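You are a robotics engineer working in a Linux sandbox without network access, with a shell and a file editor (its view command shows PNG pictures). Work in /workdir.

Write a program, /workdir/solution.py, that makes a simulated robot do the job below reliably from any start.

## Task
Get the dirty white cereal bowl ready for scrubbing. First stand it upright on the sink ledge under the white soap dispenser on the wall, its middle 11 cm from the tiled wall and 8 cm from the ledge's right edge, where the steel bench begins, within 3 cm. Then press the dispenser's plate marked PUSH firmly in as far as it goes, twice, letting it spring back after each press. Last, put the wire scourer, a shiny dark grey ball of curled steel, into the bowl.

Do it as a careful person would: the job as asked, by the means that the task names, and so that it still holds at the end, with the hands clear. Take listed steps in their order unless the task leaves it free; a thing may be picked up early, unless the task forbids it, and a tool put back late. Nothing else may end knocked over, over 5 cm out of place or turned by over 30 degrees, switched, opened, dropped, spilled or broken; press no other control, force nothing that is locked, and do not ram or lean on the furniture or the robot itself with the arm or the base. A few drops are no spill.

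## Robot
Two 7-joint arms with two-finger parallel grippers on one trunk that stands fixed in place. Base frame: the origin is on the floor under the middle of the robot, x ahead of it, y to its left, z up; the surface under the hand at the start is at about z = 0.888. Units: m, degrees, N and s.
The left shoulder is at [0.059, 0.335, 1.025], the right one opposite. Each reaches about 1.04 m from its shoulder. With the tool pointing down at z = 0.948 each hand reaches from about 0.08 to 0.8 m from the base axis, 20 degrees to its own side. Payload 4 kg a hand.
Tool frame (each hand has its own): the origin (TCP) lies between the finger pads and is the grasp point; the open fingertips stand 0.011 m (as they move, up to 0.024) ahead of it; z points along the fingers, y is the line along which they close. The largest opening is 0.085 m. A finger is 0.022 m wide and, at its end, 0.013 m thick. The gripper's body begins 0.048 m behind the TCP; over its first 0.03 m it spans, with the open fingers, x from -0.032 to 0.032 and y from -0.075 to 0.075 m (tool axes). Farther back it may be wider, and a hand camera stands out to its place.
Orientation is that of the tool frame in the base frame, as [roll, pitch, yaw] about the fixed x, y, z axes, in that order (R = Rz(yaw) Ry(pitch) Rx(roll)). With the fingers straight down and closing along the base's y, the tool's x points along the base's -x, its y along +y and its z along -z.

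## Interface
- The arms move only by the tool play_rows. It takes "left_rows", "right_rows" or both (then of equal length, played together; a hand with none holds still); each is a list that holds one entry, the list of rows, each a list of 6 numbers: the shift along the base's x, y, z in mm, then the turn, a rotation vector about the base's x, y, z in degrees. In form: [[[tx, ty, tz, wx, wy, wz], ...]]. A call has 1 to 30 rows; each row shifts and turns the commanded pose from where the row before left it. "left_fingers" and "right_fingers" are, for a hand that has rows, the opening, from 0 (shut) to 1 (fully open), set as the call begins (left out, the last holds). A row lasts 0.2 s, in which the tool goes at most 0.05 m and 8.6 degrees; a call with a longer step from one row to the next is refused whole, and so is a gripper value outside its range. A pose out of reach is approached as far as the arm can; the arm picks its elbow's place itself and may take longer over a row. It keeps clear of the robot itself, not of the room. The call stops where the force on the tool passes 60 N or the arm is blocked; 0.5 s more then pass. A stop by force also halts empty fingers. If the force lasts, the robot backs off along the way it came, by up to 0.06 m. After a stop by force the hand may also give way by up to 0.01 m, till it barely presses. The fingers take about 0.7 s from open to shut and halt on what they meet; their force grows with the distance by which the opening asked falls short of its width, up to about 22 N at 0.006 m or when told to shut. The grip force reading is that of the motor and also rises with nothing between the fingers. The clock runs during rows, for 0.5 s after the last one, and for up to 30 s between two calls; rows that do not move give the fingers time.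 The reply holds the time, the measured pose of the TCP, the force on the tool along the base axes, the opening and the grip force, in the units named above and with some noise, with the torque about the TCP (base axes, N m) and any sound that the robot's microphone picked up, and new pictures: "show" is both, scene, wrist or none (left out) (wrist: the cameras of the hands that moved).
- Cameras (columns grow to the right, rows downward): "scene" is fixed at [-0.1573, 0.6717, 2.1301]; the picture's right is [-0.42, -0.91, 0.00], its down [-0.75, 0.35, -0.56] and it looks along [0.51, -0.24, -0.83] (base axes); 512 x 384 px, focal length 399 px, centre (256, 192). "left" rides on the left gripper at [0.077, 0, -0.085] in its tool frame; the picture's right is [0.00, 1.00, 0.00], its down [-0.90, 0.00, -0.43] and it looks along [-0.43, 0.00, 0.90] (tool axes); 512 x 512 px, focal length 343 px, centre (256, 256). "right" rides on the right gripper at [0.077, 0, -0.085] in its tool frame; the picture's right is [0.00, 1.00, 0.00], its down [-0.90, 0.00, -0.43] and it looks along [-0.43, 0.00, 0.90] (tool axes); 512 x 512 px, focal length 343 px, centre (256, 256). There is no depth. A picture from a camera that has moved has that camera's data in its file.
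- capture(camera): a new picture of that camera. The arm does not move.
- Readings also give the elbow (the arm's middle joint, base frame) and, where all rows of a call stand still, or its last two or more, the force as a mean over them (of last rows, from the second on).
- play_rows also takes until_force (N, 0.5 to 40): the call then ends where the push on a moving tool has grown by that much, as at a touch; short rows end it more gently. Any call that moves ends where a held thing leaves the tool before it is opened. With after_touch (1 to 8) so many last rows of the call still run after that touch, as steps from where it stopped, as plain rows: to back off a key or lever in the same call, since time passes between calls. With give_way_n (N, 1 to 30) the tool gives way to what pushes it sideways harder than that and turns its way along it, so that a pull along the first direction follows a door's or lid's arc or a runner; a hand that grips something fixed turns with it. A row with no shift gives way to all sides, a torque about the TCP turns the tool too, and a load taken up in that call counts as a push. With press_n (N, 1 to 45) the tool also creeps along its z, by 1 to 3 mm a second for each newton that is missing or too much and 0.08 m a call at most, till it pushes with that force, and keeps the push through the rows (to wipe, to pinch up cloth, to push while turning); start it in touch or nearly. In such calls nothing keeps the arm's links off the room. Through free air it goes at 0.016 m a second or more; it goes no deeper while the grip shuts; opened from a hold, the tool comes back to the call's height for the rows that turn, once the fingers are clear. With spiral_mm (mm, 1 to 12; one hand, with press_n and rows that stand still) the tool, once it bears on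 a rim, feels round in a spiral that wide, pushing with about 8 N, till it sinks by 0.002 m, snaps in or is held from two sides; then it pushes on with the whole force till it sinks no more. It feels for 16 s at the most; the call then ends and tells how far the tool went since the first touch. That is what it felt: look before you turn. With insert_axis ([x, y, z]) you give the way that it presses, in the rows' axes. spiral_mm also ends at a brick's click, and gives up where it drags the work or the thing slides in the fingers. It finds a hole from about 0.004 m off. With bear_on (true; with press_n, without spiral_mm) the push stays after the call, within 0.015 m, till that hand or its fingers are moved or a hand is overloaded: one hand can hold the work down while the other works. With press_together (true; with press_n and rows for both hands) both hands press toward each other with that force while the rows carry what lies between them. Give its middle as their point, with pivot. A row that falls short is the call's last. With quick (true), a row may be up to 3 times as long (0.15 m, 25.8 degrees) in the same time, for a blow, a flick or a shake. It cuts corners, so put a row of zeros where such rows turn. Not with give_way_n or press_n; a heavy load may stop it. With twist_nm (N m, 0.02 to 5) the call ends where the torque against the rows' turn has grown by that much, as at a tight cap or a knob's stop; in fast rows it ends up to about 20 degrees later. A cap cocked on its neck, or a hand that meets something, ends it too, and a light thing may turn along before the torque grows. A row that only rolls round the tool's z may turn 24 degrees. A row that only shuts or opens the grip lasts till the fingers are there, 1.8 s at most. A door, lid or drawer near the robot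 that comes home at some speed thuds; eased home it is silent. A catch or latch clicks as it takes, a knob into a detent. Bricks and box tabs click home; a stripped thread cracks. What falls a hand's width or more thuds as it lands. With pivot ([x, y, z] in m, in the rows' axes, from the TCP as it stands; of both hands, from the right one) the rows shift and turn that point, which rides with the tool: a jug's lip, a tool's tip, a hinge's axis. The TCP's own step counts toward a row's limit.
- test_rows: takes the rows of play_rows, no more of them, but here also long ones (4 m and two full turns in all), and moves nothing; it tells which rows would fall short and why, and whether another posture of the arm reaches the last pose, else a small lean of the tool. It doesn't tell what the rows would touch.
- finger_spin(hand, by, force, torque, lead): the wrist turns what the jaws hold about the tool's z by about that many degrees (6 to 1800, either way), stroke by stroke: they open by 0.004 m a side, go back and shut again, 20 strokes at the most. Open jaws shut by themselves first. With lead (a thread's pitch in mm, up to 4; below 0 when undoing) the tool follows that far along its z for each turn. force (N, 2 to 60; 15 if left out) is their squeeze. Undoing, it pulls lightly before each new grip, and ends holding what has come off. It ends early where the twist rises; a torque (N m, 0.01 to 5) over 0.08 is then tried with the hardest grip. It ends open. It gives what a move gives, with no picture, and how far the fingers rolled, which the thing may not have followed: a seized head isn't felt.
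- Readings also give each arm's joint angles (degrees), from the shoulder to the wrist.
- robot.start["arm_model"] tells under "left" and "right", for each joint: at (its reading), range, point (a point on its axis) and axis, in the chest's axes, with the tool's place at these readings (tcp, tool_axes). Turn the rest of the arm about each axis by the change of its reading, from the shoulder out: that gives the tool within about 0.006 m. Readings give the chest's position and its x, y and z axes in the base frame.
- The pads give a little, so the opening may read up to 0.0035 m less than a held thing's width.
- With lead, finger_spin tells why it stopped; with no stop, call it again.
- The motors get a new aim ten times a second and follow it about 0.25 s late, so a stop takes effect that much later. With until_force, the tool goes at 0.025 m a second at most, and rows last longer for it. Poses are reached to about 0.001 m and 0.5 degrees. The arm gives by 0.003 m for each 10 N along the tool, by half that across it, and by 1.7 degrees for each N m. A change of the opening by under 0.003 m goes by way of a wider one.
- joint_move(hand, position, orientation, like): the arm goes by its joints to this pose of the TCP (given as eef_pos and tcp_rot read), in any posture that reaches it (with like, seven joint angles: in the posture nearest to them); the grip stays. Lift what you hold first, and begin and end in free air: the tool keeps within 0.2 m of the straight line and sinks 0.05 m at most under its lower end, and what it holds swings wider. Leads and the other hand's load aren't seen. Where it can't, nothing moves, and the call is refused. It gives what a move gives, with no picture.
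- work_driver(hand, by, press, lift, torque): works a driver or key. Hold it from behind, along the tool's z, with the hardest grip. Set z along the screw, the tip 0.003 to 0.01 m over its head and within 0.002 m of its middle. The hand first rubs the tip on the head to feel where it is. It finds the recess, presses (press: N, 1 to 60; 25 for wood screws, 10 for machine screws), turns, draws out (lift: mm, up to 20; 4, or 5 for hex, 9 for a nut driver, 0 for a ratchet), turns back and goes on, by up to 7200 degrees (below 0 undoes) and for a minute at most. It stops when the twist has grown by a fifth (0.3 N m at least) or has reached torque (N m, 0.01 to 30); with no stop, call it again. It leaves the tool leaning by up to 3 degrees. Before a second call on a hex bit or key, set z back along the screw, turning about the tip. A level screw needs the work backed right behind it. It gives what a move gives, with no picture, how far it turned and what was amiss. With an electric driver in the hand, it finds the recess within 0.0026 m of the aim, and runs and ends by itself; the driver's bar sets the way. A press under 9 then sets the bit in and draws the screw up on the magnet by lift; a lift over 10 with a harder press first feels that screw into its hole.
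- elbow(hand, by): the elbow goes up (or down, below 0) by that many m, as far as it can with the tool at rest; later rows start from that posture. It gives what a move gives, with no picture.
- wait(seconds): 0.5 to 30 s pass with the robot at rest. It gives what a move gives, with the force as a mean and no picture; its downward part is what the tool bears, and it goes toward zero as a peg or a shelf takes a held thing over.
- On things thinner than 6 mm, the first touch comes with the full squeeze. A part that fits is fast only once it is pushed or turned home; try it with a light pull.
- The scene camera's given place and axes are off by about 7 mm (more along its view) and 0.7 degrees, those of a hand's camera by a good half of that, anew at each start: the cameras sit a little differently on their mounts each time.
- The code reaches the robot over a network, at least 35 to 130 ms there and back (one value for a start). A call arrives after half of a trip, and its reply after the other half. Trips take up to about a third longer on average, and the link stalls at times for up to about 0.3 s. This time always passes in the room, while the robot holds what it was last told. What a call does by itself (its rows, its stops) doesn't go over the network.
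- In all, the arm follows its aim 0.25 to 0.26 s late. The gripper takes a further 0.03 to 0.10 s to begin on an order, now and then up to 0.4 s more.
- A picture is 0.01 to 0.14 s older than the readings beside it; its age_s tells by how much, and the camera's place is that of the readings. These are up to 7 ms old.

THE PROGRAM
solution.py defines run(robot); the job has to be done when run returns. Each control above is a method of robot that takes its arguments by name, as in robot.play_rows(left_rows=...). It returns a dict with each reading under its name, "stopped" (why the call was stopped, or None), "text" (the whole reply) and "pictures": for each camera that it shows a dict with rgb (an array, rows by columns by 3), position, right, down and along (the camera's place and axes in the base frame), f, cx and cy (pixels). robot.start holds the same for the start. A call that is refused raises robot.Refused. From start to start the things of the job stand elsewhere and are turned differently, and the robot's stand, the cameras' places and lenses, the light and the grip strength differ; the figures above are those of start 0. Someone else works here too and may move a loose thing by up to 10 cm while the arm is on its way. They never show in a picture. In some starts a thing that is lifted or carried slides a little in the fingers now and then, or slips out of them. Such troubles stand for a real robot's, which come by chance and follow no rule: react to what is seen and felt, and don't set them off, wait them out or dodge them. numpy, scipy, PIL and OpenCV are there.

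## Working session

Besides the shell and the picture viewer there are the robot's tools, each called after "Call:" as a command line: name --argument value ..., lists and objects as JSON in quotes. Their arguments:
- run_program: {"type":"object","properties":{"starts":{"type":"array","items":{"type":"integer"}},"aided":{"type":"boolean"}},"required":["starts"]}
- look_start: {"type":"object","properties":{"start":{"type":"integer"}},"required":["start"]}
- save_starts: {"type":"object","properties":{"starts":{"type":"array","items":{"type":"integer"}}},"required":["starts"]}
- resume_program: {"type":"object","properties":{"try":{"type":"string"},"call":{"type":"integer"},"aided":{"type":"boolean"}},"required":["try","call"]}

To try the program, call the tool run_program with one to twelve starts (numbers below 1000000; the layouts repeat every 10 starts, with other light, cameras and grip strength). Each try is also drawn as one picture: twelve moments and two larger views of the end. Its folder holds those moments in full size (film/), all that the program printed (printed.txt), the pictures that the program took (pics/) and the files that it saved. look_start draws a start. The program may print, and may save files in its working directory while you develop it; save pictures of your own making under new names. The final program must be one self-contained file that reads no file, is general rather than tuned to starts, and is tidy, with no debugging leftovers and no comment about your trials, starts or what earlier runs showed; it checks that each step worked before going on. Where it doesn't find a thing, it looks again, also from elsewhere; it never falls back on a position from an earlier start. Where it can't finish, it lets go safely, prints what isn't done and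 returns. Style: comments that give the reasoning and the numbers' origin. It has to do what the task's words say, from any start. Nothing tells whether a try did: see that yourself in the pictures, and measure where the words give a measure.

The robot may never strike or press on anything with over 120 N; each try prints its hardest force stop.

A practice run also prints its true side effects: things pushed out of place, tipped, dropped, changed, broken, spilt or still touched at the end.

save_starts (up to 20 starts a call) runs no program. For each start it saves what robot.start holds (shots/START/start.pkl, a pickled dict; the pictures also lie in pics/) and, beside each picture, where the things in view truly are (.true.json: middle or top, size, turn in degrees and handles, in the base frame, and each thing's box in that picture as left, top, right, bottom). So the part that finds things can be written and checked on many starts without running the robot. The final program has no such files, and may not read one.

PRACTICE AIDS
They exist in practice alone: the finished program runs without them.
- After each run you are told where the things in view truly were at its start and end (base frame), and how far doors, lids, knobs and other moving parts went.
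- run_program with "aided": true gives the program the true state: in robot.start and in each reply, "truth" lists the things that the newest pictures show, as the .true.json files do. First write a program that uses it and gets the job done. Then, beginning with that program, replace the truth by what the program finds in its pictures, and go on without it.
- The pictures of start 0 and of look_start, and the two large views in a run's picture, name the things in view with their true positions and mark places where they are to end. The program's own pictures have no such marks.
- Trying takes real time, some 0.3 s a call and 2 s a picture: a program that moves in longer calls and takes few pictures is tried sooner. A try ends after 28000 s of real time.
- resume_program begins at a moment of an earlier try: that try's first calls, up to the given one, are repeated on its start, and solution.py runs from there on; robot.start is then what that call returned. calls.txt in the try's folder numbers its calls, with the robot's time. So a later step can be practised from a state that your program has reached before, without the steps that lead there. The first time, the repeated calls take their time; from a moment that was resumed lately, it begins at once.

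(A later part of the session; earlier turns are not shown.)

Call:
run_program --starts '[0,1,2,3,4,5,6,7,8,9]' --aided true

```text
start 0: the program ran to its end; ended at 36 s after 16 calls; force stops 0; side effects: wire scourer is still touched; picture: runs/025_start0/film.png
truly, at the start (base frame, m): cereal bowl middle [0.38, 0.395, 0.914], turned -90.0 degrees; sink ledge top [0.54, 0.395, 0.88], turned -90.0 degrees; dish soap dispenser push pad middle [0.802, 0.36, 1.172], slid to -0.0 (shut 0.0, open 0.012); wire scourer middle [0.77, 1.032, 0.905]; dish brush middle [0.528, -0.33, 0.908], turned 86.0 degrees; teaspoon middle [0.48, -0.435, 0.895], turned -88.0 degrees; ramekin middle [0.595, -0.1, 0.935], turned -90.0 degrees; sponge middle [0.69, -0.25, 0.904]; spoon middle [0.48, 0.02, 0.897], turned -86.0 degrees; dinner plate middle [0.71, -0.48, 0.9], turned -90.0 degrees; top drawer middle [0.354, -0.542, 0.732], slid to 0.0 (shut 0.0, open 0.42)
truly, at the end (base frame, m): cereal bowl middle [0.38, 0.395, 0.914], turned -90.0 degrees; sink ledge top [0.54, 0.395, 0.88], turned -90.0 degrees; dish soap dispenser push pad middle [0.802, 0.36, 1.172], slid to -0.0 (shut 0.0, open 0.012); wire scourer middle [0.673, 0.957, 0.981]; cream cleaner bottle middle [0.811, 0.904, 1.028], turned -18.0 degrees; scouring pad middle [0.811, 0.971, 0.894]; microfibre cloth middle [0.69, 1.102, 0.902]; scouring pad middle [0.831, 0.993, 0.919]; wad of empty wrappers middle [0.82, 1.071, 0.912]; empty descaler sachet middle [0.814, 1.101, 0.962]; cream cleaner flip lid middle [0.799, 0.936, 1.166], turned to 150.0 degrees (shut 0.0, open 165.0); tap lever middle [0.75, 0.688, 0.979], turned to 0.0 degrees (shut 0.0, open 38.0); dish brush middle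 [0.528, -0.33, 0.908], turned 86.0 degrees; tap heat knob middle [0.808, 0.714, 0.946], turned to -0.0 degrees (shut 0.0, open 60.0); tap spout middle [0.729, 0.77, 1.199], turned to 0.0 degrees (shut -55.0, open 55.0); teaspoon middle [0.48, -0.435, 0.895], turned -88.0 degrees
truly, parts that move: dish soap dispenser push pad slides from 0 (shut) to 12 (open) mm: -0 at the start, -0 to -0 on the way, -0 at the end; top drawer slides from 0 (shut) to 420 (open) mm: 0 at the start, 0 to 0 on the way, 0 at the end; tap spout turns from -55 (shut) to 55 (open) degrees: 0 at the start, 0 to 0 on the way, 0 at the end; tap lever turns from 0 (shut) to 38 (open) degrees: 0 at the start, 0 to 0 on the way, 0 at the end; tap heat knob turns from 0 (shut) to 60 (open) degrees: -0 at the start, -0 to -0 on the way, -0 at the end; cream cleaner flip lid turns from 0 (shut) to 165 (open) degrees: 150 at the start, 150 to 150 on the way, 150 at the end; spray trigger turns from 0 (shut) to 20 (open) degrees: -0 at the start, -0 to -0 on the way, -0 at the end
{'u': 0, 'left': 2, 'd': 11}
:0,0 |in:0,0 |68:-3,0 |56:-7,-1 |46:-9,0 |36:-12,6 |end: |held [ 2.  2. 20.] 0.0142
cpu 0 sim 36.2

start 1: the program ran to its end; ended at 39 s after 16 calls; force stops 0; side effects: wire scourer is still touched; picture: runs/025_start1/film.png
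truly, at the start (base frame, m): cereal bowl middle [0.348, 0.353, 0.914], turned -178.0 degrees; sink ledge top [0.54, 0.345, 0.88], turned -90.0 degrees; dish soap dispenser push pad middle [0.802, 0.31, 1.172], slid to -0.0 (shut 0.0, open 0.012); wire scourer middle [0.77, 0.982, 0.905]; dish brush middle [0.528, -0.38, 0.908], turned 86.0 degrees; teaspoon middle [0.48, -0.485, 0.895], turned -88.0 degrees; ramekin middle [0.595, -0.15, 0.935], turned -90.0 degrees; spoon middle [0.48, -0.03, 0.897], turned -86.0 degrees; sponge middle [0.69, -0.3, 0.904]
truly, at the end (base frame, m): cereal bowl middle [0.348, 0.353, 0.914], turned -178.0 degrees; dish soap dispenser push pad middle [0.802, 0.31, 1.172], slid to -0.0 (shut 0.0, open 0.012); wire scourer middle [0.677, 0.905, 0.984]; cream cleaner bottle middle [0.811, 0.854, 1.028], turned -18.0 degrees; scouring pad middle [0.812, 0.921, 0.894]; microfibre cloth middle [0.69, 1.052, 0.902]; scouring pad middle [0.83, 0.944, 0.919]; wad of empty wrappers middle [0.82, 1.021, 0.912]; empty descaler sachet middle [0.814, 1.051, 0.962]; cream cleaner flip lid middle [0.799, 0.886, 1.166], turned to 150.0 degrees (shut 0.0, open 165.0); dish brush middle [0.528, -0.38, 0.908], turned 86.0 degrees; tap heat knob middle [0.808, 0.664, 0.946], turned to -0.0 degrees (shut 0.0, open 60.0); tap spout middle [0.729, 0.72, 1.199], turned to 0.0 degrees (shut -55.0, open 55.0); teaspoon middle [0.48, -0.485, 0.895], turned -88.0 degrees; ramekin middle [0.595, -0.15, 0.935], turned -90.0 degrees; spray bottle middle [0.826, 0.578, 0.998], turned -80.0 degrees
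truly, parts that move: dish soap dispenser push pad slides from 0 (shut) to 12 (open) mm: -0 at the start, -0 to -0 on the way, -0 at the end; tap spout turns from -55 (shut) to 55 (open) degrees: 0 at the start, 0 to 0 on the way, 0 at the end; tap lever turns from 0 (shut) to 38 (open) degrees: 0 at the start, 0 to 0 on the way, 0 at the end; tap heat knob turns from 0 (shut) to 60 (open) degrees: -0 at the start, -0 to -0 on the way, -0 at the end; cream cleaner flip lid turns from 0 (shut) to 165 (open) degrees: 150 at the start, 150 to 150 on the way, 150 at the end
{'u': -2, 'left': 1, 'd': 10}
:0,0 |in:0,0 |68:-6,0 |56:-12,-1 |46:-13,1 |36:-17,6 |end: |held [ 1.  0. 17.] 0.0107
cpu 0 sim 39.2

start 2: the program ran to its end; ended at 42 s after 16 calls; force stops 0; side effects: wire scourer is still touched; picture: runs/025_start2/film.png
truly, at the start (base frame, m): cereal bowl middle [0.355, 0.273, 0.914], turned 179.0 degrees; sink ledge top [0.59, 0.295, 0.88], turned -90.0 degrees; dish soap dispenser push pad middle [0.852, 0.26, 1.172], slid to -0.0 (shut 0.0, open 0.012); wire scourer middle [0.82, 0.932, 0.905]; dish brush middle [0.578, -0.43, 0.908], turned 86.0 degrees; teaspoon middle [0.53, -0.535, 0.895], turned -88.0 degrees; spoon middle [0.53, -0.08, 0.897], turned -86.0 degrees; ramekin middle [0.645, -0.2, 0.935], turned -90.0 degrees; sponge middle [0.74, -0.35, 0.904]
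truly, at the end (base frame, m): cereal bowl middle [0.355, 0.273, 0.914], turned 179.0 degrees; dish soap dispenser push pad middle [0.852, 0.26, 1.172], slid to -0.0 (shut 0.0, open 0.012); wire scourer middle [0.728, 0.859, 0.988]; cream cleaner bottle middle [0.861, 0.804, 1.028], turned -18.0 degrees; scouring pad middle [0.862, 0.871, 0.894]; microfibre cloth middle [0.74, 1.002, 0.902]; scouring pad middle [0.881, 0.893, 0.919]; cream cleaner flip lid middle [0.849, 0.836, 1.166], turned to 150.0 degrees (shut 0.0, open 165.0); wad of empty wrappers middle [0.87, 0.971, 0.912]; empty descaler sachet middle [0.864, 1.001, 0.962]; tap lever middle [0.8, 0.588, 0.979], turned to 0.0 degrees (shut 0.0, open 38.0); tap spout middle [0.779, 0.67, 1.199], turned to 0.0 degrees (shut -55.0, open 55.0); dish brush middle [0.578, -0.43, 0.908], turned 86.0 degrees; spray bottle middle [0.876, 0.528, 0.998], turned -80.0 degrees; teaspoon middle [0.53, -0.535, 0.895], turned -88.0 degrees; spoon middle [0.53, -0.08, 0.897], turned -86.0 degrees
truly, parts that move: dish soap dispenser push pad slides from 0 (shut) to 12 (open) mm: -0 at the start, -0 to -0 on the way, -0 at the end; tap spout turns from -55 (shut) to 55 (open) degrees: 0 at the start, 0 to 0 on the way, 0 at the end; tap lever turns from 0 (shut) to 38 (open) degrees: 0 at the start, 0 to 0 on the way, 0 at the end; cream cleaner flip lid turns from 0 (shut) to 165 (open) degrees: 150 at the start, 150 to 150 on the way, 150 at the end; spray trigger turns from 0 (shut) to 20 (open) degrees: -0 at the start, -0 to -0 on the way, -0 at the end
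{'u': 2, 'left': 3, 'd': 10}
:0,0 |in:0,0 |68:-5,0 |56:-9,-1 |46:-11,1 |36:-14,6 |end: |held [ 1.  1. 19.] 0.0102
cpu 0 sim 41.5

start 3: the program ran to its end; ended at 40 s after 16 calls; force stops 0; side effects: wire scourer is still touched; picture: runs/025_start3/film.png
truly, at the start (base frame, m): cereal bowl middle [0.356, 0.345, 0.914], turned -90.0 degrees; sink ledge top [0.54, 0.345, 0.88], turned -90.0 degrees; dish soap dispenser push pad middle [0.802, 0.31, 1.172], slid to -0.0 (shut 0.0, open 0.012); wire scourer middle [0.77, 0.982, 0.905]; dish brush middle [0.528, -0.38, 0.908], turned 86.0 degrees; teaspoon middle [0.48, -0.485, 0.895], turned -88.0 degrees; ramekin middle [0.595, -0.15, 0.935], turned -90.0 degrees; spoon middle [0.48, -0.03, 0.897], turned -86.0 degrees; sponge middle [0.69, -0.3, 0.904]
truly, at the end (base frame, m): cereal bowl middle [0.356, 0.345, 0.914], turned -90.0 degrees; dish soap dispenser push pad middle [0.802, 0.31, 1.172], slid to -0.0 (shut 0.0, open 0.012); wire scourer middle [0.661, 0.902, 0.995]; cream cleaner bottle middle [0.811, 0.854, 1.028], turned -18.0 degrees; scouring pad middle [0.812, 0.921, 0.894]; microfibre cloth middle [0.689, 1.052, 0.902]; scouring pad middle [0.83, 0.944, 0.919]; wad of empty wrappers middle [0.82, 1.021, 0.912]; empty descaler sachet middle [0.814, 1.051, 0.962]; cream cleaner flip lid middle [0.799, 0.886, 1.166], turned to 150.0 degrees (shut 0.0, open 165.0); dish brush middle [0.528, -0.38, 0.908], turned 86.0 degrees; tap lever middle [0.75, 0.638, 0.979], turned to 0.0 degrees (shut 0.0, open 38.0); tap spout middle [0.729, 0.72, 1.199], turned to 0.0 degrees (shut -55.0, open 55.0); tap heat knob middle [0.808, 0.664, 0.946], turned to -0.0 degrees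 (shut 0.0, open 60.0); teaspoon middle [0.48, -0.485, 0.895], turned -88.0 degrees; ramekin middle [0.595, -0.15, 0.935], turned -90.0 degrees
truly, parts that move: dish soap dispenser push pad slides from 0 (shut) to 12 (open) mm: -0 at the start, -0 to -0 on the way, -0 at the end; tap spout turns from -55 (shut) to 55 (open) degrees: 0 at the start, 0 to 0 on the way, 0 at the end; tap lever turns from 0 (shut) to 38 (open) degrees: 0 at the start, 0 to 0 on the way, 0 at the end; tap heat knob turns from 0 (shut) to 60 (open) degrees: -0 at the start, -0 to -0 on the way, -0 at the end; cream cleaner flip lid turns from 0 (shut) to 165 (open) degrees: 150 at the start, 150 to 150 on the way, 150 at the end; spray trigger turns from 0 (shut) to 20 (open) degrees: -0 at the start, -0 to -0 on the way, -0 at the end
{'u': -3, 'left': 4, 'd': 11}
:0,0 |in:0,0 |68:-10,-1 |56:-25,4 c1 |46:-27,7 c1 |36: c1 |end: c1 |held [ 4. -0. -0.] 0.0108
cpu 0 sim 39.7

start 4: the program ran to its end; ended at 39 s after 16 calls; force stops 0; side effects: wire scourer is still touched; picture: runs/025_start4/film.png
truly, at the start (base frame, m): cereal bowl middle [0.371, 0.345, 0.914], turned -90.0 degrees; sink ledge top [0.54, 0.345, 0.88], turned -90.0 degrees; dish soap dispenser push pad middle [0.802, 0.31, 1.172], slid to -0.0 (shut 0.0, open 0.012); wire scourer middle [0.77, 0.982, 0.905]; dish brush middle [0.528, -0.38, 0.908], turned 86.0 degrees; teaspoon middle [0.48, -0.485, 0.895], turned -88.0 degrees; ramekin middle [0.595, -0.15, 0.935], turned -90.0 degrees; spoon middle [0.48, -0.03, 0.897], turned -86.0 degrees; sponge middle [0.69, -0.3, 0.904]
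truly, at the end (base frame, m): cereal bowl middle [0.371, 0.345, 0.914], turned -90.0 degrees; dish soap dispenser push pad middle [0.802, 0.31, 1.172], slid to -0.0 (shut 0.0, open 0.012); wire scourer middle [0.671, 0.908, 0.987]; cream cleaner bottle middle [0.811, 0.854, 1.028], turned -18.0 degrees; scouring pad middle [0.811, 0.921, 0.894]; microfibre cloth middle [0.69, 1.052, 0.902]; scouring pad middle [0.83, 0.944, 0.919]; wad of empty wrappers middle [0.82, 1.021, 0.912]; empty descaler sachet middle [0.814, 1.051, 0.962]; cream cleaner flip lid middle [0.799, 0.886, 1.166], turned to 150.0 degrees (shut 0.0, open 165.0); dish brush middle [0.528, -0.38, 0.908], turned 86.0 degrees; tap spout middle [0.729, 0.72, 1.199], turned to 0.0 degrees (shut -55.0, open 55.0); teaspoon middle [0.48, -0.485, 0.895], turned -88.0 degrees; ramekin middle [0.595, -0.15, 0.935], turned -90.0 degrees; spray bottle middle [0.826, 0.578, 0.998], turned -80.0 degrees; spoon middle [0.48, -0.03, 0.897], turned -86.0 degrees
truly, parts that move: dish soap dispenser push pad slides from 0 (shut) to 12 (open) mm: -0 at the start, -0 to -0 on the way, -0 at the end; tap spout turns from -55 (shut) to 55 (open) degrees: 0 at the start, 0 to 0 on the way, 0 at the end; tap lever turns from 0 (shut) to 38 (open) degrees: 0 at the start, 0 to 0 on the way, 0 at the end; tap heat knob turns from 0 (shut) to 60 (open) degrees: -0 at the start, -0 to -0 on the way, -0 at the end; cream cleaner flip lid turns from 0 (shut) to 165 (open) degrees: 150 at the start, 150 to 150 on the way, 150 at the end
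{'u': 0, 'left': 2, 'd': 11}
:0,0 |in:0,0 |68:-9,0 |56:-14,-1 |46:-15,1 |36:-19,6 |end: |held [ 4.  0. 13.] 0.0126
cpu 0 sim 38.8

start 5: the program ran to its end; ended at 36 s after 16 calls; force stops 0; side effects: wire scourer is still touched; picture: runs/025_start5/film.png
truly, at the start (base frame, m): cereal bowl middle [0.4, 0.345, 0.914], turned -90.0 degrees; sink ledge top [0.59, 0.345, 0.88], turned -90.0 degrees; dish soap dispenser push pad middle [0.852, 0.31, 1.172], slid to -0.0 (shut 0.0, open 0.012); wire scourer middle [0.82, 0.982, 0.905]; dish brush middle [0.578, -0.38, 0.908], turned 86.0 degrees; teaspoon middle [0.53, -0.485, 0.895], turned -88.0 degrees; ramekin middle [0.645, -0.15, 0.935], turned -90.0 degrees; spoon middle [0.53, -0.03, 0.897], turned -86.0 degrees; sponge middle [0.74, -0.3, 0.904]
truly, at the end (base frame, m): cereal bowl middle [0.4, 0.345, 0.914], turned -90.0 degrees; sink ledge top [0.59, 0.345, 0.88], turned -90.0 degrees; dish soap dispenser push pad middle [0.852, 0.31, 1.172], slid to -0.0 (shut 0.0, open 0.012); wire scourer middle [0.728, 0.907, 0.978]; cream cleaner bottle middle [0.861, 0.854, 1.028], turned -18.0 degrees; scouring pad middle [0.862, 0.921, 0.894]; microfibre cloth middle [0.74, 1.052, 0.902]; scouring pad middle [0.881, 0.943, 0.919]; wad of empty wrappers middle [0.87, 1.021, 0.912]; empty descaler sachet middle [0.864, 1.051, 0.962]; cream cleaner flip lid middle [0.849, 0.886, 1.166], turned to 150.0 degrees (shut 0.0, open 165.0); tap lever middle [0.8, 0.638, 0.979], turned to 0.0 degrees (shut 0.0, open 38.0); tap heat knob middle [0.858, 0.664, 0.946], turned to -0.0 degrees (shut 0.0, open 60.0); tap spout middle [0.779, 0.72, 1.199], turned to 0.0 degrees (shut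 -55.0, open 55.0); dish brush middle [0.578, -0.38, 0.908], turned 86.0 degrees; teaspoon middle [0.53, -0.485, 0.895], turned -88.0 degrees
truly, parts that move: dish soap dispenser push pad slides from 0 (shut) to 12 (open) mm: -0 at the start, -0 to -0 on the way, -0 at the end; tap spout turns from -55 (shut) to 55 (open) degrees: 0 at the start, 0 to 0 on the way, 0 at the end; tap lever turns from 0 (shut) to 38 (open) degrees: 0 at the start, 0 to 0 on the way, 0 at the end; tap heat knob turns from 0 (shut) to 60 (open) degrees: -0 at the start, -0 to -0 on the way, -0 at the end; cream cleaner flip lid turns from 0 (shut) to 165 (open) degrees: 150 at the start, 150 to 150 on the way, 150 at the end; spray trigger turns from 0 (shut) to 20 (open) degrees: -0 at the start, -0 to -0 on the way, -0 at the end
{'u': 1, 'left': 0, 'd': 12}
:0,0 |in:0,0 |68:-3,0 |56:-5,-2 |46:-8,-1 |36:-9,4 |end: |held [ 2.  2. 27.] 0.0098
cpu 0 sim 36.4

start 6: the program ran to its end; ended at 37 s after 16 calls; force stops 0; side effects: wire scourer is still touched; picture: runs/025_start6/film.png
truly, at the start (base frame, m): cereal bowl middle [0.437, 0.345, 0.914], turned 178.0 degrees; dish soap dispenser push pad middle [0.802, 0.31, 1.172], slid to -0.0 (shut 0.0, open 0.012); wire scourer middle [0.77, 0.982, 0.905]; dish brush middle [0.528, -0.38, 0.908], turned 86.0 degrees; teaspoon middle [0.48, -0.485, 0.895], turned -88.0 degrees; ramekin middle [0.595, -0.15, 0.935], turned -90.0 degrees; spoon middle [0.48, -0.03, 0.897], turned -86.0 degrees; sponge middle [0.69, -0.3, 0.904]
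truly, at the end (base frame, m): cereal bowl middle [0.437, 0.345, 0.914], turned 178.0 degrees; dish soap dispenser push pad middle [0.802, 0.31, 1.172], slid to -0.0 (shut 0.0, open 0.012); wire scourer middle [0.672, 0.905, 0.989]; cream cleaner bottle middle [0.811, 0.854, 1.028], turned -18.0 degrees; scouring pad middle [0.812, 0.921, 0.894]; microfibre cloth middle [0.69, 1.052, 0.902]; scouring pad middle [0.83, 0.944, 0.919]; wad of empty wrappers middle [0.82, 1.021, 0.912]; empty descaler sachet middle [0.814, 1.051, 0.962]; cream cleaner flip lid middle [0.799, 0.886, 1.166], turned to 150.0 degrees (shut 0.0, open 165.0); tap lever middle [0.75, 0.638, 0.979], turned to 0.0 degrees (shut 0.0, open 38.0); dish brush middle [0.528, -0.38, 0.908], turned 86.0 degrees; tap heat knob middle [0.808, 0.664, 0.946], turned to -0.0 degrees (shut 0.0, open 60.0); tap spout middle [0.729, 0.72, 1.199], turned to 0.0 degrees (shut -55.0, open 55.0); teaspoon middle [0.48, -0.485, 0.895], turned -88.0 degrees; ramekin middle [0.595, -0.15, 0.935], turned -90.0 degrees
truly, parts that move: dish soap dispenser push pad slides from 0 (shut) to 12 (open) mm: -0 at the start, -0 to -0 on the way, -0 at the end; tap spout turns from -55 (shut) to 55 (open) degrees: 0 at the start, 0 to 0 on the way, 0 at the end; tap lever turns from 0 (shut) to 38 (open) degrees: 0 at the start, 0 to 0 on the way, 0 at the end; tap heat knob turns from 0 (shut) to 60 (open) degrees: -0 at the start, -0 to -0 on the way, -0 at the end; cream cleaner flip lid turns from 0 (shut) to 165 (open) degrees: 150 at the start, 150 to 150 on the way, 150 at the end; spray trigger turns from 0 (shut) to 20 (open) degrees: -0 at the start, -0 to -0 on the way, -0 at the end
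{'u': -2, 'left': 0, 'd': 9}
:0,0 |in:0,0 |68:-10,0 |56:-15,0 |46:-19,2 |36:-22,7 |end: |held [ 5.  0. 10.] 0.012
cpu 0 sim 37.5

start 7: the program ran to its end; ended at 36 s after 16 calls; force stops 0; side effects: wire scourer is still touched; picture: runs/025_start7/film.png
truly, at the start (base frame, m): cereal bowl middle [0.545, 0.345, 0.914], turned -90.0 degrees; sink ledge top [0.54, 0.345, 0.88], turned -90.0 degrees; dish soap dispenser push pad middle [0.802, 0.31, 1.172], slid to -0.0 (shut 0.0, open 0.012); wire scourer middle [0.77, 0.982, 0.905]; dish brush middle [0.528, -0.38, 0.908], turned 86.0 degrees; teaspoon middle [0.48, -0.485, 0.895], turned -88.0 degrees; ramekin middle [0.595, -0.15, 0.935], turned -90.0 degrees; spoon middle [0.48, -0.03, 0.897], turned -86.0 degrees; sponge middle [0.69, -0.3, 0.904]
truly, at the end (base frame, m): cereal bowl middle [0.545, 0.345, 0.914], turned -90.0 degrees; sink ledge top [0.54, 0.345, 0.88], turned -90.0 degrees; dish soap dispenser push pad middle [0.802, 0.31, 1.172], slid to -0.0 (shut 0.0, open 0.012); wire scourer middle [0.682, 0.913, 0.99]; cream cleaner bottle middle [0.811, 0.854, 1.028], turned -18.0 degrees; scouring pad middle [0.812, 0.921, 0.894]; microfibre cloth middle [0.69, 1.052, 0.902]; scouring pad middle [0.83, 0.944, 0.919]; cream cleaner flip lid middle [0.799, 0.886, 1.166], turned to 150.0 degrees (shut 0.0, open 165.0); empty descaler sachet middle [0.814, 1.051, 0.962]; wad of empty wrappers middle [0.82, 1.021, 0.912]; dish brush middle [0.528, -0.38, 0.908], turned 86.0 degrees; tap spout middle [0.729, 0.72, 1.199], turned to 0.0 degrees (shut -55.0, open 55.0); teaspoon middle [0.48, -0.485, 0.895], turned -88.0 degrees; ramekin middle [0.595, -0.15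, 0.935], turned -90.0 degrees; spray bottle middle [0.826, 0.578, 0.998], turned -80.0 degrees
truly, parts that move: dish soap dispenser push pad slides from 0 (shut) to 12 (open) mm: -0 at the start, -0 to -0 on the way, -0 at the end; tap spout turns from -55 (shut) to 55 (open) degrees: 0 at the start, 0 to 0 on the way, 0 at the end; tap lever turns from 0 (shut) to 38 (open) degrees: 0 at the start, 0 to 0 on the way, 0 at the end; tap heat knob turns from 0 (shut) to 60 (open) degrees: -0 at the start, -0 to -0 on the way, -0 at the end; cream cleaner flip lid turns from 0 (shut) to 165 (open) degrees: 150 at the start, 150 to 150 on the way, 150 at the end
{'u': 3, 'left': 2, 'd': 12}
:0,0 |in:0,0 |68:0,0 |56:-4,-1 |46:-5,1 |36:-9,7 |end: |held [ 1.  1. 22.] 0.0099
cpu 0 sim 36.4

start 8: the program ran to its end; ended at 36 s after 16 calls; force stops 0; side effects: wire scourer is still touched; picture: runs/025_start8/film.png
truly, at the start (base frame, m): cereal bowl middle [0.718, 0.325, 0.914], turned 0.0 degrees; sink ledge top [0.54, 0.345, 0.88], turned -90.0 degrees; dish soap dispenser push pad middle [0.802, 0.31, 1.172], slid to -0.0 (shut 0.0, open 0.012); wire scourer middle [0.77, 0.982, 0.905]; dish brush middle [0.528, -0.38, 0.908], turned 86.0 degrees; teaspoon middle [0.48, -0.485, 0.895], turned -88.0 degrees; ramekin middle [0.595, -0.15, 0.935], turned -90.0 degrees; spoon middle [0.48, -0.03, 0.897], turned -86.0 degrees; sponge middle [0.69, -0.3, 0.904]
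truly, at the end (base frame, m): cereal bowl middle [0.718, 0.325, 0.914], turned 0.0 degrees; dish soap dispenser push pad middle [0.802, 0.31, 1.172], slid to -0.0 (shut 0.0, open 0.012); wire scourer middle [0.672, 0.903, 0.99]; cream cleaner bottle middle [0.811, 0.854, 1.028], turned -18.0 degrees; scouring pad middle [0.812, 0.921, 0.894]; microfibre cloth middle [0.69, 1.052, 0.902]; scouring pad middle [0.83, 0.944, 0.919]; wad of empty wrappers middle [0.819, 1.021, 0.912]; cream cleaner flip lid middle [0.799, 0.886, 1.166], turned to 150.0 degrees (shut 0.0, open 165.0); empty descaler sachet middle [0.815, 1.071, 0.919]; dish brush middle [0.528, -0.38, 0.908], turned 86.0 degrees; tap lever middle [0.75, 0.638, 0.979], turned to 0.0 degrees (shut 0.0, open 38.0); tap spout middle [0.729, 0.72, 1.199], turned to 0.0 degrees (shut -55.0, open 55.0); tap heat knob middle [0.808, 0.664, 0.946], turned to -0.0 degrees (shut 0.0, open 60.0); teaspoon middle [0.48, -0.485, 0.895], turned -88.0 degrees; ramekin middle [0.595, -0.15, 0.935], turned -90.0 degrees
truly, parts that move: dish soap dispenser push pad slides from 0 (shut) to 12 (open) mm: -0 at the start, -0 to -0 on the way, -0 at the end; tap spout turns from -55 (shut) to 55 (open) degrees: 0 at the start, 0 to 0 on the way, 0 at the end; tap lever turns from 0 (shut) to 38 (open) degrees: 0 at the start, 0 to 0 on the way, 0 at the end; tap heat knob turns from 0 (shut) to 60 (open) degrees: -0 at the start, -0 to -0 on the way, -0 at the end; cream cleaner flip lid turns from 0 (shut) to 165 (open) degrees: 150 at the start, 150 to 150 on the way, 150 at the end
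{'u': -1, 'left': 5, 'd': 10}
:0,0 |in:0,0 |68:-9,0 w1 s47 |56:-17,0 w1 s47 |46:-17,2 w1 s47 |36:-22,7 w1 s47 |end: w1 s47 |held [-2. -1.  8.] 0.0115
cpu 0 sim 36.0

start 9: the program ran to its end; ended at 39 s after 16 calls; force stops 0; side effects: wire scourer is still touched; picture: runs/025_start9/film.png
truly, at the start (base frame, m): cereal bowl middle [0.619, 0.345, 0.914], turned -90.0 degrees; sink ledge top [0.54, 0.345, 0.88], turned -90.0 degrees; dish soap dispenser push pad middle [0.802, 0.31, 1.172], slid to -0.0 (shut 0.0, open 0.012); wire scourer middle [0.77, 0.982, 0.905]; dish brush middle [0.528, -0.38, 0.908], turned 86.0 degrees; teaspoon middle [0.48, -0.485, 0.895], turned -88.0 degrees; ramekin middle [0.595, -0.15, 0.935], turned -90.0 degrees; spoon middle [0.48, -0.03, 0.897], turned -86.0 degrees; sponge middle [0.69, -0.3, 0.904]
truly, at the end (base frame, m): cereal bowl middle [0.619, 0.345, 0.914], turned -90.0 degrees; sink ledge top [0.54, 0.345, 0.88], turned -90.0 degrees; dish soap dispenser push pad middle [0.802, 0.31, 1.172], slid to -0.0 (shut 0.0, open 0.012); wire scourer middle [0.675, 0.908, 0.987]; cream cleaner bottle middle [0.811, 0.854, 1.028], turned -18.0 degrees; scouring pad middle [0.811, 0.921, 0.894]; microfibre cloth middle [0.69, 1.052, 0.902]; scouring pad middle [0.831, 0.943, 0.919]; wad of empty wrappers middle [0.82, 1.021, 0.912]; empty descaler sachet middle [0.814, 1.051, 0.962]; cream cleaner flip lid middle [0.799, 0.886, 1.166], turned to 150.0 degrees (shut 0.0, open 165.0); dish brush middle [0.528, -0.38, 0.908], turned 86.0 degrees; tap spout middle [0.729, 0.72, 1.199], turned to 0.0 degrees (shut -55.0, open 55.0); teaspoon middle [0.48, -0.485, 0.895], turned -88.0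 degrees; ramekin middle [0.595, -0.15, 0.935], turned -90.0 degrees; spray bottle middle [0.826, 0.578, 0.998], turned -80.0 degrees
truly, parts that move: dish soap dispenser push pad slides from 0 (shut) to 12 (open) mm: -0 at the start, -0 to -0 on the way, -0 at the end; tap spout turns from -55 (shut) to 55 (open) degrees: 0 at the start, 0 to 0 on the way, 0 at the end; tap lever turns from 0 (shut) to 38 (open) degrees: 0 at the start, 0 to 0 on the way, 0 at the end; tap heat knob turns from 0 (shut) to 60 (open) degrees: -0 at the start, -0 to -0 on the way, -0 at the end; cream cleaner flip lid turns from 0 (shut) to 165 (open) degrees: 150 at the start, 150 to 150 on the way, 150 at the end
{'u': 1, 'left': 4, 'd': 11}
:0,0 |in:0,0 |68:-5,0 |56:-11,-1 |46:-12,1 |36:-15,6 |end: |held [ 1.  1. 16.] 0.0101
cpu 0 sim 39.3
```

```bash
cd /workdir; cat runs/025_start8/calls.txt | tr '\n' ';'; cat > solution.py <<'EOF'
import numpy as np, cv2
from scipy.spatial.transform import Rotation as Rot
def run(robot):
    r=robot.start; R=Rot.from_euler('xyz',r['left_tcp_rot'],degrees=True); back=R.apply([0,0,-1])*[1,1,0]; ref={}
    def show(r,tag):
        s=''
        for t in r.get('truth',[]):
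            if any(k in t['name'] for k in('scour','wad','sachet')):
                k=t['name'][:4]+('U' if t['centre'][2]>.91 and 'pad' in t['name'] else ''); c=np.array(t['centre']); d=np.round((c-ref.setdefault(k,c))*1000).astype(int)
                if d.any(): s+=' '+k+str(d.tolist()).replace(' ','')
        print(tag,s,end=' |')
    show(r,'s'); r=robot.play_rows(left_rows=[[[0]*6]],show='wrist'); show(r,'0')
    r=robot.play_rows(left_rows=[[[0]*6]],left_fingers=68/85,show='wrist'); show(r,'c')
    for i in range(6):
        r=robot.play_rows(left_rows=[[list(map(float,(12*back+[0,0,-5])/6))+[0,0,0]]],show='wrist'); show(r,i)
EOF
```

```text
1 6.7 s play_rows;2 11.9 s play_rows;3 14.9 s play_rows;4 16.2 s play_rows;5 17.0 s play_rows;6 20.4 s play_rows;7 21.9 s play_rows;8 23.6 s play_rows;9 25.0 s play_rows;10 26.4 s play_rows;11 28.2 s play_rows;12 29.4 s play_rows;13 30.4 s play_rows;14 31.6 s play_rows;15 33.0 s play_rows;16 36.0 s play_rows;
```

```bash
cd /workdir && wc -l src/sol.py && sed -n 1,330p src/sol.py
```

```text
864 src/sol.py
"""Gets the dirty cereal bowl ready for scrubbing, with the left arm and its hand camera.

The program measures the tiled wall, the seam between ledge and bench and the plate marked PUSH,
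stands the bowl under the dispenser, presses the plate twice and lays the wire scourer into the
bowl. It looks again just before each grasp and checks each step before the next.

Lengths are in m and angles in degrees. Places in the room are given as (out, left, z): out from
the wall, left of the seam, and above the floor.
"""
import contextlib
import itertools

import cv2
import numpy as np
from scipy.ndimage import gaussian_filter1d, map_coordinates
from scipy.optimize import minimize
from scipy.spatial.transform import Rotation

UP = np.array([0.0, 0.0, 1.0])
REST = np.zeros(6)      # a row that stands still

# From the task and the robot's description.
GOAL_OUT, GOAL_LEFT, GOAL_TOLERANCE = 0.11, 0.08, 0.03
BENCH_Z = 0.888
SHOULDER = np.array([0.059, 0.335, 1.025])
MOUNT = np.array([0.077, 0.0, -0.085])
FULL_OPENING = 0.085

# The arm's build: the wrist lies 0.31 behind the TCP, and the elbow's range keeps it between 0.27
# and 0.735 from the shoulder. The limits here leave a margin to both.
WRIST_BACK, WRIST_NEAR, WRIST_FAR = 0.31, 0.32, 0.728

# The measures of the sink and of the things themselves.
LEDGE_Z, BASIN_Z = 0.880, 0.60
BASIN_OUT, BASIN_LEFT = (0.135, 0.59), (0.175, 0.79)
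RACK_OUT, RACK_LEFT, RACK_Z = 0.385, -0.04, 1.015      # its front, its left side and its top
BOWL_RADIUS, BOWL_HEIGHT = 0.075, 0.068
BALL_RADIUS, BALL_RISE = 0.038, 0.025      # the scourer is flattened: its middle lies this high
PLATE_STROKE = 0.012

# At this height the hand and its load pass over bowl and rack, and its camera under the tap.
TRAVEL_Z = 1.02
ATTEMPTS = 6

# Two ways to close on the scourer, in stages of (opening, back, up) in mm; the fingers act before
# the arm follows. Across, the ball is 70 thick. From over and under it is 58, and at 66 the upper
# finger is just on it and rakes it toward the lower one, away from the things behind it.
PINCH = ((71, 0, 0), (62, 1, 2), (53, 2, 5), (43, 5, 5))
RAKE = ((68, 12, -5), (56, 3, 1), (46, 4, 4), (36, 5, 6))


class Hitch(Exception):
    """Something slipped, moved, blocked the arm or wasn't seen. The step may be tried again."""


# ---------------------------------------------------------------- geometry

def level(heading):
    """The level unit vector at this angle from the base's x."""
    return np.array([np.cos(np.radians(heading)), np.sin(np.radians(heading)), 0.0])


def aim(heading, dip, roll=0):
    """The tool pointing along a heading, dipped below level. At roll 0 the camera is on top."""
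    ahead = Rotation.from_matrix([[0, 0, 1], [0, -1, 0], [1, 0, 0]])
    return Rotation.from_euler("ZYX", [heading, dip, roll], degrees=True) * ahead


def behind(place, turn, distance):
    """The place that lies this far back along the tool's axis."""
    return place - turn.apply([0, 0, distance])


def wrist_reach(place, turn):
    return np.linalg.norm(behind(place, turn, WRIST_BACK) - SHOULDER)


def apart(first, second):
    """The distance between two places as seen from above."""
    return np.linalg.norm((first - second)[:2])


def plane(origin, first, firsts, second, seconds):
    """A grid of points: rows step along the first direction, columns along the second."""
    return origin + firsts[:, None, None] * first + seconds[None, :, None] * second


class Room:
    """The sink's frame, hung on a point at the wall's foot and on the heading toward the wall."""

    def __init__(self, corner, yaw):
        self.corner, self.yaw = corner, yaw
        self.axes = np.array([-level(yaw), level(yaw + 90), UP])

    def point(self, out, left, z):
        return self.corner + np.array([out, left, z]) @ self.axes

    def pose(self, out, left, z, heading, dip):
        return self.point(out, left, z), aim(self.yaw + heading, dip)

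    def measure(self, points):
        return np.moveaxis((points - self.corner) @ self.axes.T, -1, 0)

    def over_basin(self, points):
        """How far the points lie within the basin's outline; below 0 outside it."""
        out, left, _ = self.measure(points)
        return np.min([out - BASIN_OUT[0], BASIN_OUT[1] - out,
                       left - BASIN_LEFT[0], BASIN_LEFT[1] - left], axis=0)


# ---------------------------------------------------------------- seeing

def blur(image, sigma):
    return cv2.GaussianBlur(image, (0, 0), sigma)


def sample(image, pixels):
    return map_coordinates(image, [pixels[..., 1], pixels[..., 0]], order=1, mode="nearest")


def ramp(values, zero_at, one_at):
    return np.clip((values - zero_at) / (one_at - zero_at), 0, 1)


def dark_lines(image, size):
    """How much darker than its surroundings each stroke is that is thinner than size."""
    return cv2.morphologyEx(image, cv2.MORPH_BLACKHAT, np.ones(size, np.uint8))


def climb(score, guess, step):
    """The summit of score next to guess, to a tenth of step, and its height."""
    simplex = guess + np.vstack([np.zeros(len(guess)), np.eye(len(guess)) * step])
    fit = minimize(lambda x: -score(x), guess, method="Nelder-Mead",
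                   options=dict(initial_simplex=simplex, xatol=np.min(step) / 10, fatol=np.inf))
    return fit.x, -fit.fun


class View:
    """A picture of the hand camera, with the hand's state when it was taken."""

    def __init__(self, picture, hand):
        self.rgb = np.asarray(picture["rgb"], np.float32)
        # Steps in the logarithm are ratios of brightness, which light and exposure leave alone.
        # The 10 keeps the grain of black parts from counting.
        self.log = np.log(self.rgb.mean(axis=2) + 10)
        self.axes = np.array([picture[key] for key in ("right", "down", "along")], float)
        self.focal = picture["f"]
        self.centre = np.array([picture["cx"], picture["cy"]]) - 0.5
        self.tcp, self.turn, self.opening = hand.tcp, hand.turn, hand.opening
        self.mount = hand.mount

    @property
    def eye(self):
        return self.tcp + self.turn.apply(self.mount)

    def project(self, points):
        q = (points - self.eye) @ self.axes.T
        return self.centre + self.focal * q[..., :2] / np.maximum(q[..., 2:], 1e-3)

    def at_height(self, pixels, z):
        """Where the pixels' rays come down to the height z."""
        rays = (pixels - self.centre) / self.focal @ self.axes[:2] + self.axes[2]
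        return self.eye + rays * (z - self.eye[2]) / np.minimum(rays[..., 2:], -1e-3)

    def flatten(self, image, points, outside=0):
        """The image as it falls on a grid of points in the room."""
        pixels = self.project(points).astype(np.float32)
        return cv2.remap(image, pixels, None, cv2.INTER_LINEAR, borderValue=outside)


def find_mount(views):
    """Where the camera really sits on the tool, from pictures with the fingers fully open.

    It is off by about as much as the fingers have to spare beside the scourer. The black rubber
    pads (22 x 37.5 x 2 mm, ending 11 mm ahead of the TCP) are at a known place in every picture,
    so the camera is shifted till their outline lies on edges from dark to light.
    """
    view = views[0]
    image = blur(np.mean([v.log for v in views], axis=0), 1.0)
    y = view.opening / 2
    outline = np.array([[0.011, y + 0.002, -0.0265], [0.011, y + 0.002, 0.011],
                        [0.011, y, 0.011], [-0.011, y, 0.011], [-0.011, y, -0.0265]])
    edges, normals = [], []
    for side in (-1, 1):
        corners = view.tcp + view.turn.apply(outline * [1, side, 1])
        for a, b in (corners[0:2], corners[2:4], corners[3:5]):
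            du, dv = view.project(b) - view.project(a)
            edges.append(a + np.linspace(0.1, 0.9, 15)[:, None] * (b - a))
            normals.append([1.5 * side * np.array([-dv, du]) / np.hypot(du, dv)])
    edges, normals = np.array(edges), np.array(normals)

    def contrast(shifts):
        pixels = view.project(edges - view.turn.apply(shifts)[..., None, None, :])
        step = sample(image, pixels + normals) - sample(image, pixels - normals)
        return np.tanh(step / 0.6).mean(axis=(-1, -2))

    shifts = np.array(list(itertools.product(np.linspace(-0.018, 0.018, 31), repeat=3)))
    shift, score = climb(contrast, shifts[np.argmax(contrast(shifts))], 0.0005)
    note("mount", score, shift)
    return view.mount + shift if score > 0.45 else view.mount


def find_wall(views):
    """The tiled wall, as a Room hung on it, from two views side by side.

    Its heading is the one at which the grout lines between the courses run level, its distance the
    one at which the upright grout lines of both views fall together.
    """
    middle = np.mean([view.eye[1] for view in views])
    # The tiles are in plain view between the steel upstand (0.98) and the dispenser's foot (1.14).
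    heights, across = np.arange(1.0, 1.14, 0.002), np.arange(-0.25, 0.25, 0.002)

    def grout(x, yaw, size):
        points = plane(np.array([x, middle, 0]), UP, heights, level(yaw + 90), across)
        return [blur(np.minimum(dark_lines(view.flatten(view.log, points), size), 0.5), 1.0) for view in views]

    def levelness(yaw):
        return sum(lines.mean(axis=1).var() for lines in grout(0.9, yaw, (7, 1)))

    def agreement(x):
        a, b = grout(x, yaw, (1, 7))
        return np.sum(a * b) / (np.linalg.norm(a) * np.linalg.norm(b) + 1e-9)

    yaw = max(np.arange(-12, 12, 0.25), key=levelness)
    x = max(np.arange(0.75, 1.1, 0.001), key=agreement)
    note("wall", agreement(x), np.array([x, yaw]))
    return Room(np.array([x, middle, 0]), yaw) if agreement(x) > 0.4 else None


def find_plate(views, room):
    """The middle of the word PUSH: the point before the wall at which all views read it."""
    canvas = np.zeros((200, 500), np.uint8)
    cv2.putText(canvas, "PUSH", (40, 150), cv2.FONT_HERSHEY_SIMPLEX, 4, 255, 16)
    x, y, w, h = cv2.boundingRect(canvas)
    # At 1 mm a pixel: dark lettering of 43 x 12 mm with blank plate around it.
    word = cv2.resize(canvas[y:y + h, x:x + w], (43, 12), interpolation=cv2.INTER_AREA)
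    word = -blur(np.pad(word, 10).astype(np.float32), 1.0)
    word = (word - word.mean()) / (word.std() * word.size)

    heights, rights = np.arange(1.35, 1.0, -0.001), np.arange(-0.3, 0.3, 0.001)
    best, plate = 0.0, None
    for out in np.arange(0.06, 0.15, 0.002):
        points = plane(room.point(out, 0, 0), UP, heights, level(room.yaw - 90), rights)
        match = 1.0
        for view in views:
            flat = blur(view.flatten(view.log, points), 1.0)
            mean, square = (cv2.blur(image, word.shape[::-1]) for image in (flat, flat * flat))
            # The floor under the spread keeps blank parts from correlating by chance.
            spread = np.sqrt(np.abs(square - mean ** 2) + 0.02 ** 2)
            match = np.minimum(match, cv2.filter2D(flat, -1, word) / spread)
        if match.max() > best:
            best, plate = match.max(), points[np.unravel_index(np.argmax(match), match.shape)]
    note("plate", best, plate)
    return plate if best > 0.6 else None


def find_seam(views, room, plate):
    """The room hung on the seam, the thin dark joint where the bench begins.

    The goal is both under the dispenser and GOAL_LEFT from the seam, which tells where to seek
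    it and keeps out the sink's moulding to its left and the rack's wires to its right.
    """
    lefts = room.measure(plate)[1] - GOAL_LEFT + np.arange(-GOAL_TOLERANCE, GOAL_TOLERANCE, 0.001)
    outs = np.arange(0.04, 0.4, 0.002) - GOAL_OUT

    def darkness(view, slant):
        points = plane(room.point(GOAL_OUT, 0, BENCH_Z), -level(room.yaw + slant), outs, room.axes[1], lefts)
        lines = dark_lines(blur(view.flatten(view.log, points), 1.0), (1, 7))
        return np.minimum(lines, 0.1).mean(axis=0)

    # The camera's own tilt slants the line a little in each view. Most views have to agree on it.
    best = [np.max([darkness(view, slant) for slant in np.arange(-3, 3.1, 0.25)], axis=0) for view in views]
    score = np.median(gaussian_filter1d(best, 2.0), axis=0)
    seam = room.point(0, lefts[np.argmax(score)], 0)
    note("seam", score.max(), seam)
    return Room(seam, room.yaw) if score.max() > 0.02 else None


def find_bowl(view, expected=None):
    """The middle of the upright bowl's rim: a level circle of its size, lighter within than without.

    The size tells it from the plate and the ramekin, the closed sharp edge from glare on steel.
    """
    cell = 0.002
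    spokes = np.array([level(angle) for angle in range(0, 360, 6)])
    points = plane(UP * (LEDGE_Z + BOWL_HEIGHT), level(0), np.arange(0.1, 1.1, cell),
                   level(90), np.arange(-0.3, 1.0, cell))
    flat = view.flatten(blur(view.log, 1.0), points, np.nan)
    votes = np.zeros_like(flat)
    for spoke in spokes[:, :2]:
        inner, outer = (np.roll(flat, -np.round(spoke * radius / cell).astype(int), (0, 1))
                        for radius in (BOWL_RADIUS - 0.003, BOWL_RADIUS + 0.003))
        votes += np.nan_to_num(np.tanh((inner - outer) / 0.2))
    guesses = [points[np.unravel_index(np.argmax(votes), votes.shape)]]
    if expected is not None:
        guesses.append(expected)

    def fit(guess):
        # The lip is about 4 mm wide, however many pixels that makes from here.
        width = max(0.004 * view.focal / np.linalg.norm(guess - view.eye), 4)
        image = blur(view.log, width / 4)

        def contrast(centre):
            # Glare can be lighter than the bowl, so here a step either way counts, as far as it
            # is across the rim and not along it.
            rim = view.project(centre + BOWL_RADIUS * spokes)
            along = np.roll(rim, 1, 0) - np.roll(rim, -1, 0)
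            along *= width / 2 / np.linalg.norm(along, axis=1, keepdims=True)
            across, along = (np.abs(sample(image, rim + step) - sample(image, rim - step))
                             for step in (along[:, ::-1] * [1, -1], along))
            return np.tanh((across - along) / 0.15).mean()

        around = guess + np.array(list(itertools.product(np.arange(-3, 4) * cell, repeat=3)))
        return climb(contrast, max(around, key=contrast), cell / 2)

    centre, score = max(map(fit, guesses), key=lambda found: found[1])
    note("bowl", score, centre)
    # Up close the fingers hide part of the rim, so less will do to confirm an expected place.
    enough = 0.4 if expected is not None and apart(centre, expected) < 0.01 else 0.6
    return centre if score > enough and abs(centre[2] - LEDGE_Z - BOWL_HEIGHT) < 0.02 else None


def bowl_holds_scourer(view, bowl):
    """Whether a dark body shows in the bowl's opening. Either way up, the scourer covers about a
    third of it and is less than half as bright as the china, which stains and shadows are not."""
    steps = np.arange(-BOWL_RADIUS, BOWL_RADIUS, 0.002)
    points = plane(bowl, level(0), steps, level(90), steps)
    opening = points[np.linalg.norm(points - bowl, axis=2) < BOWL_RADIUS - 0.006]
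    shades = sample(blur(view.log, 2.0), view.project(opening))
    note("filled", np.mean(shades < np.percentile(shades, 70) - np.log(2)), None)
```

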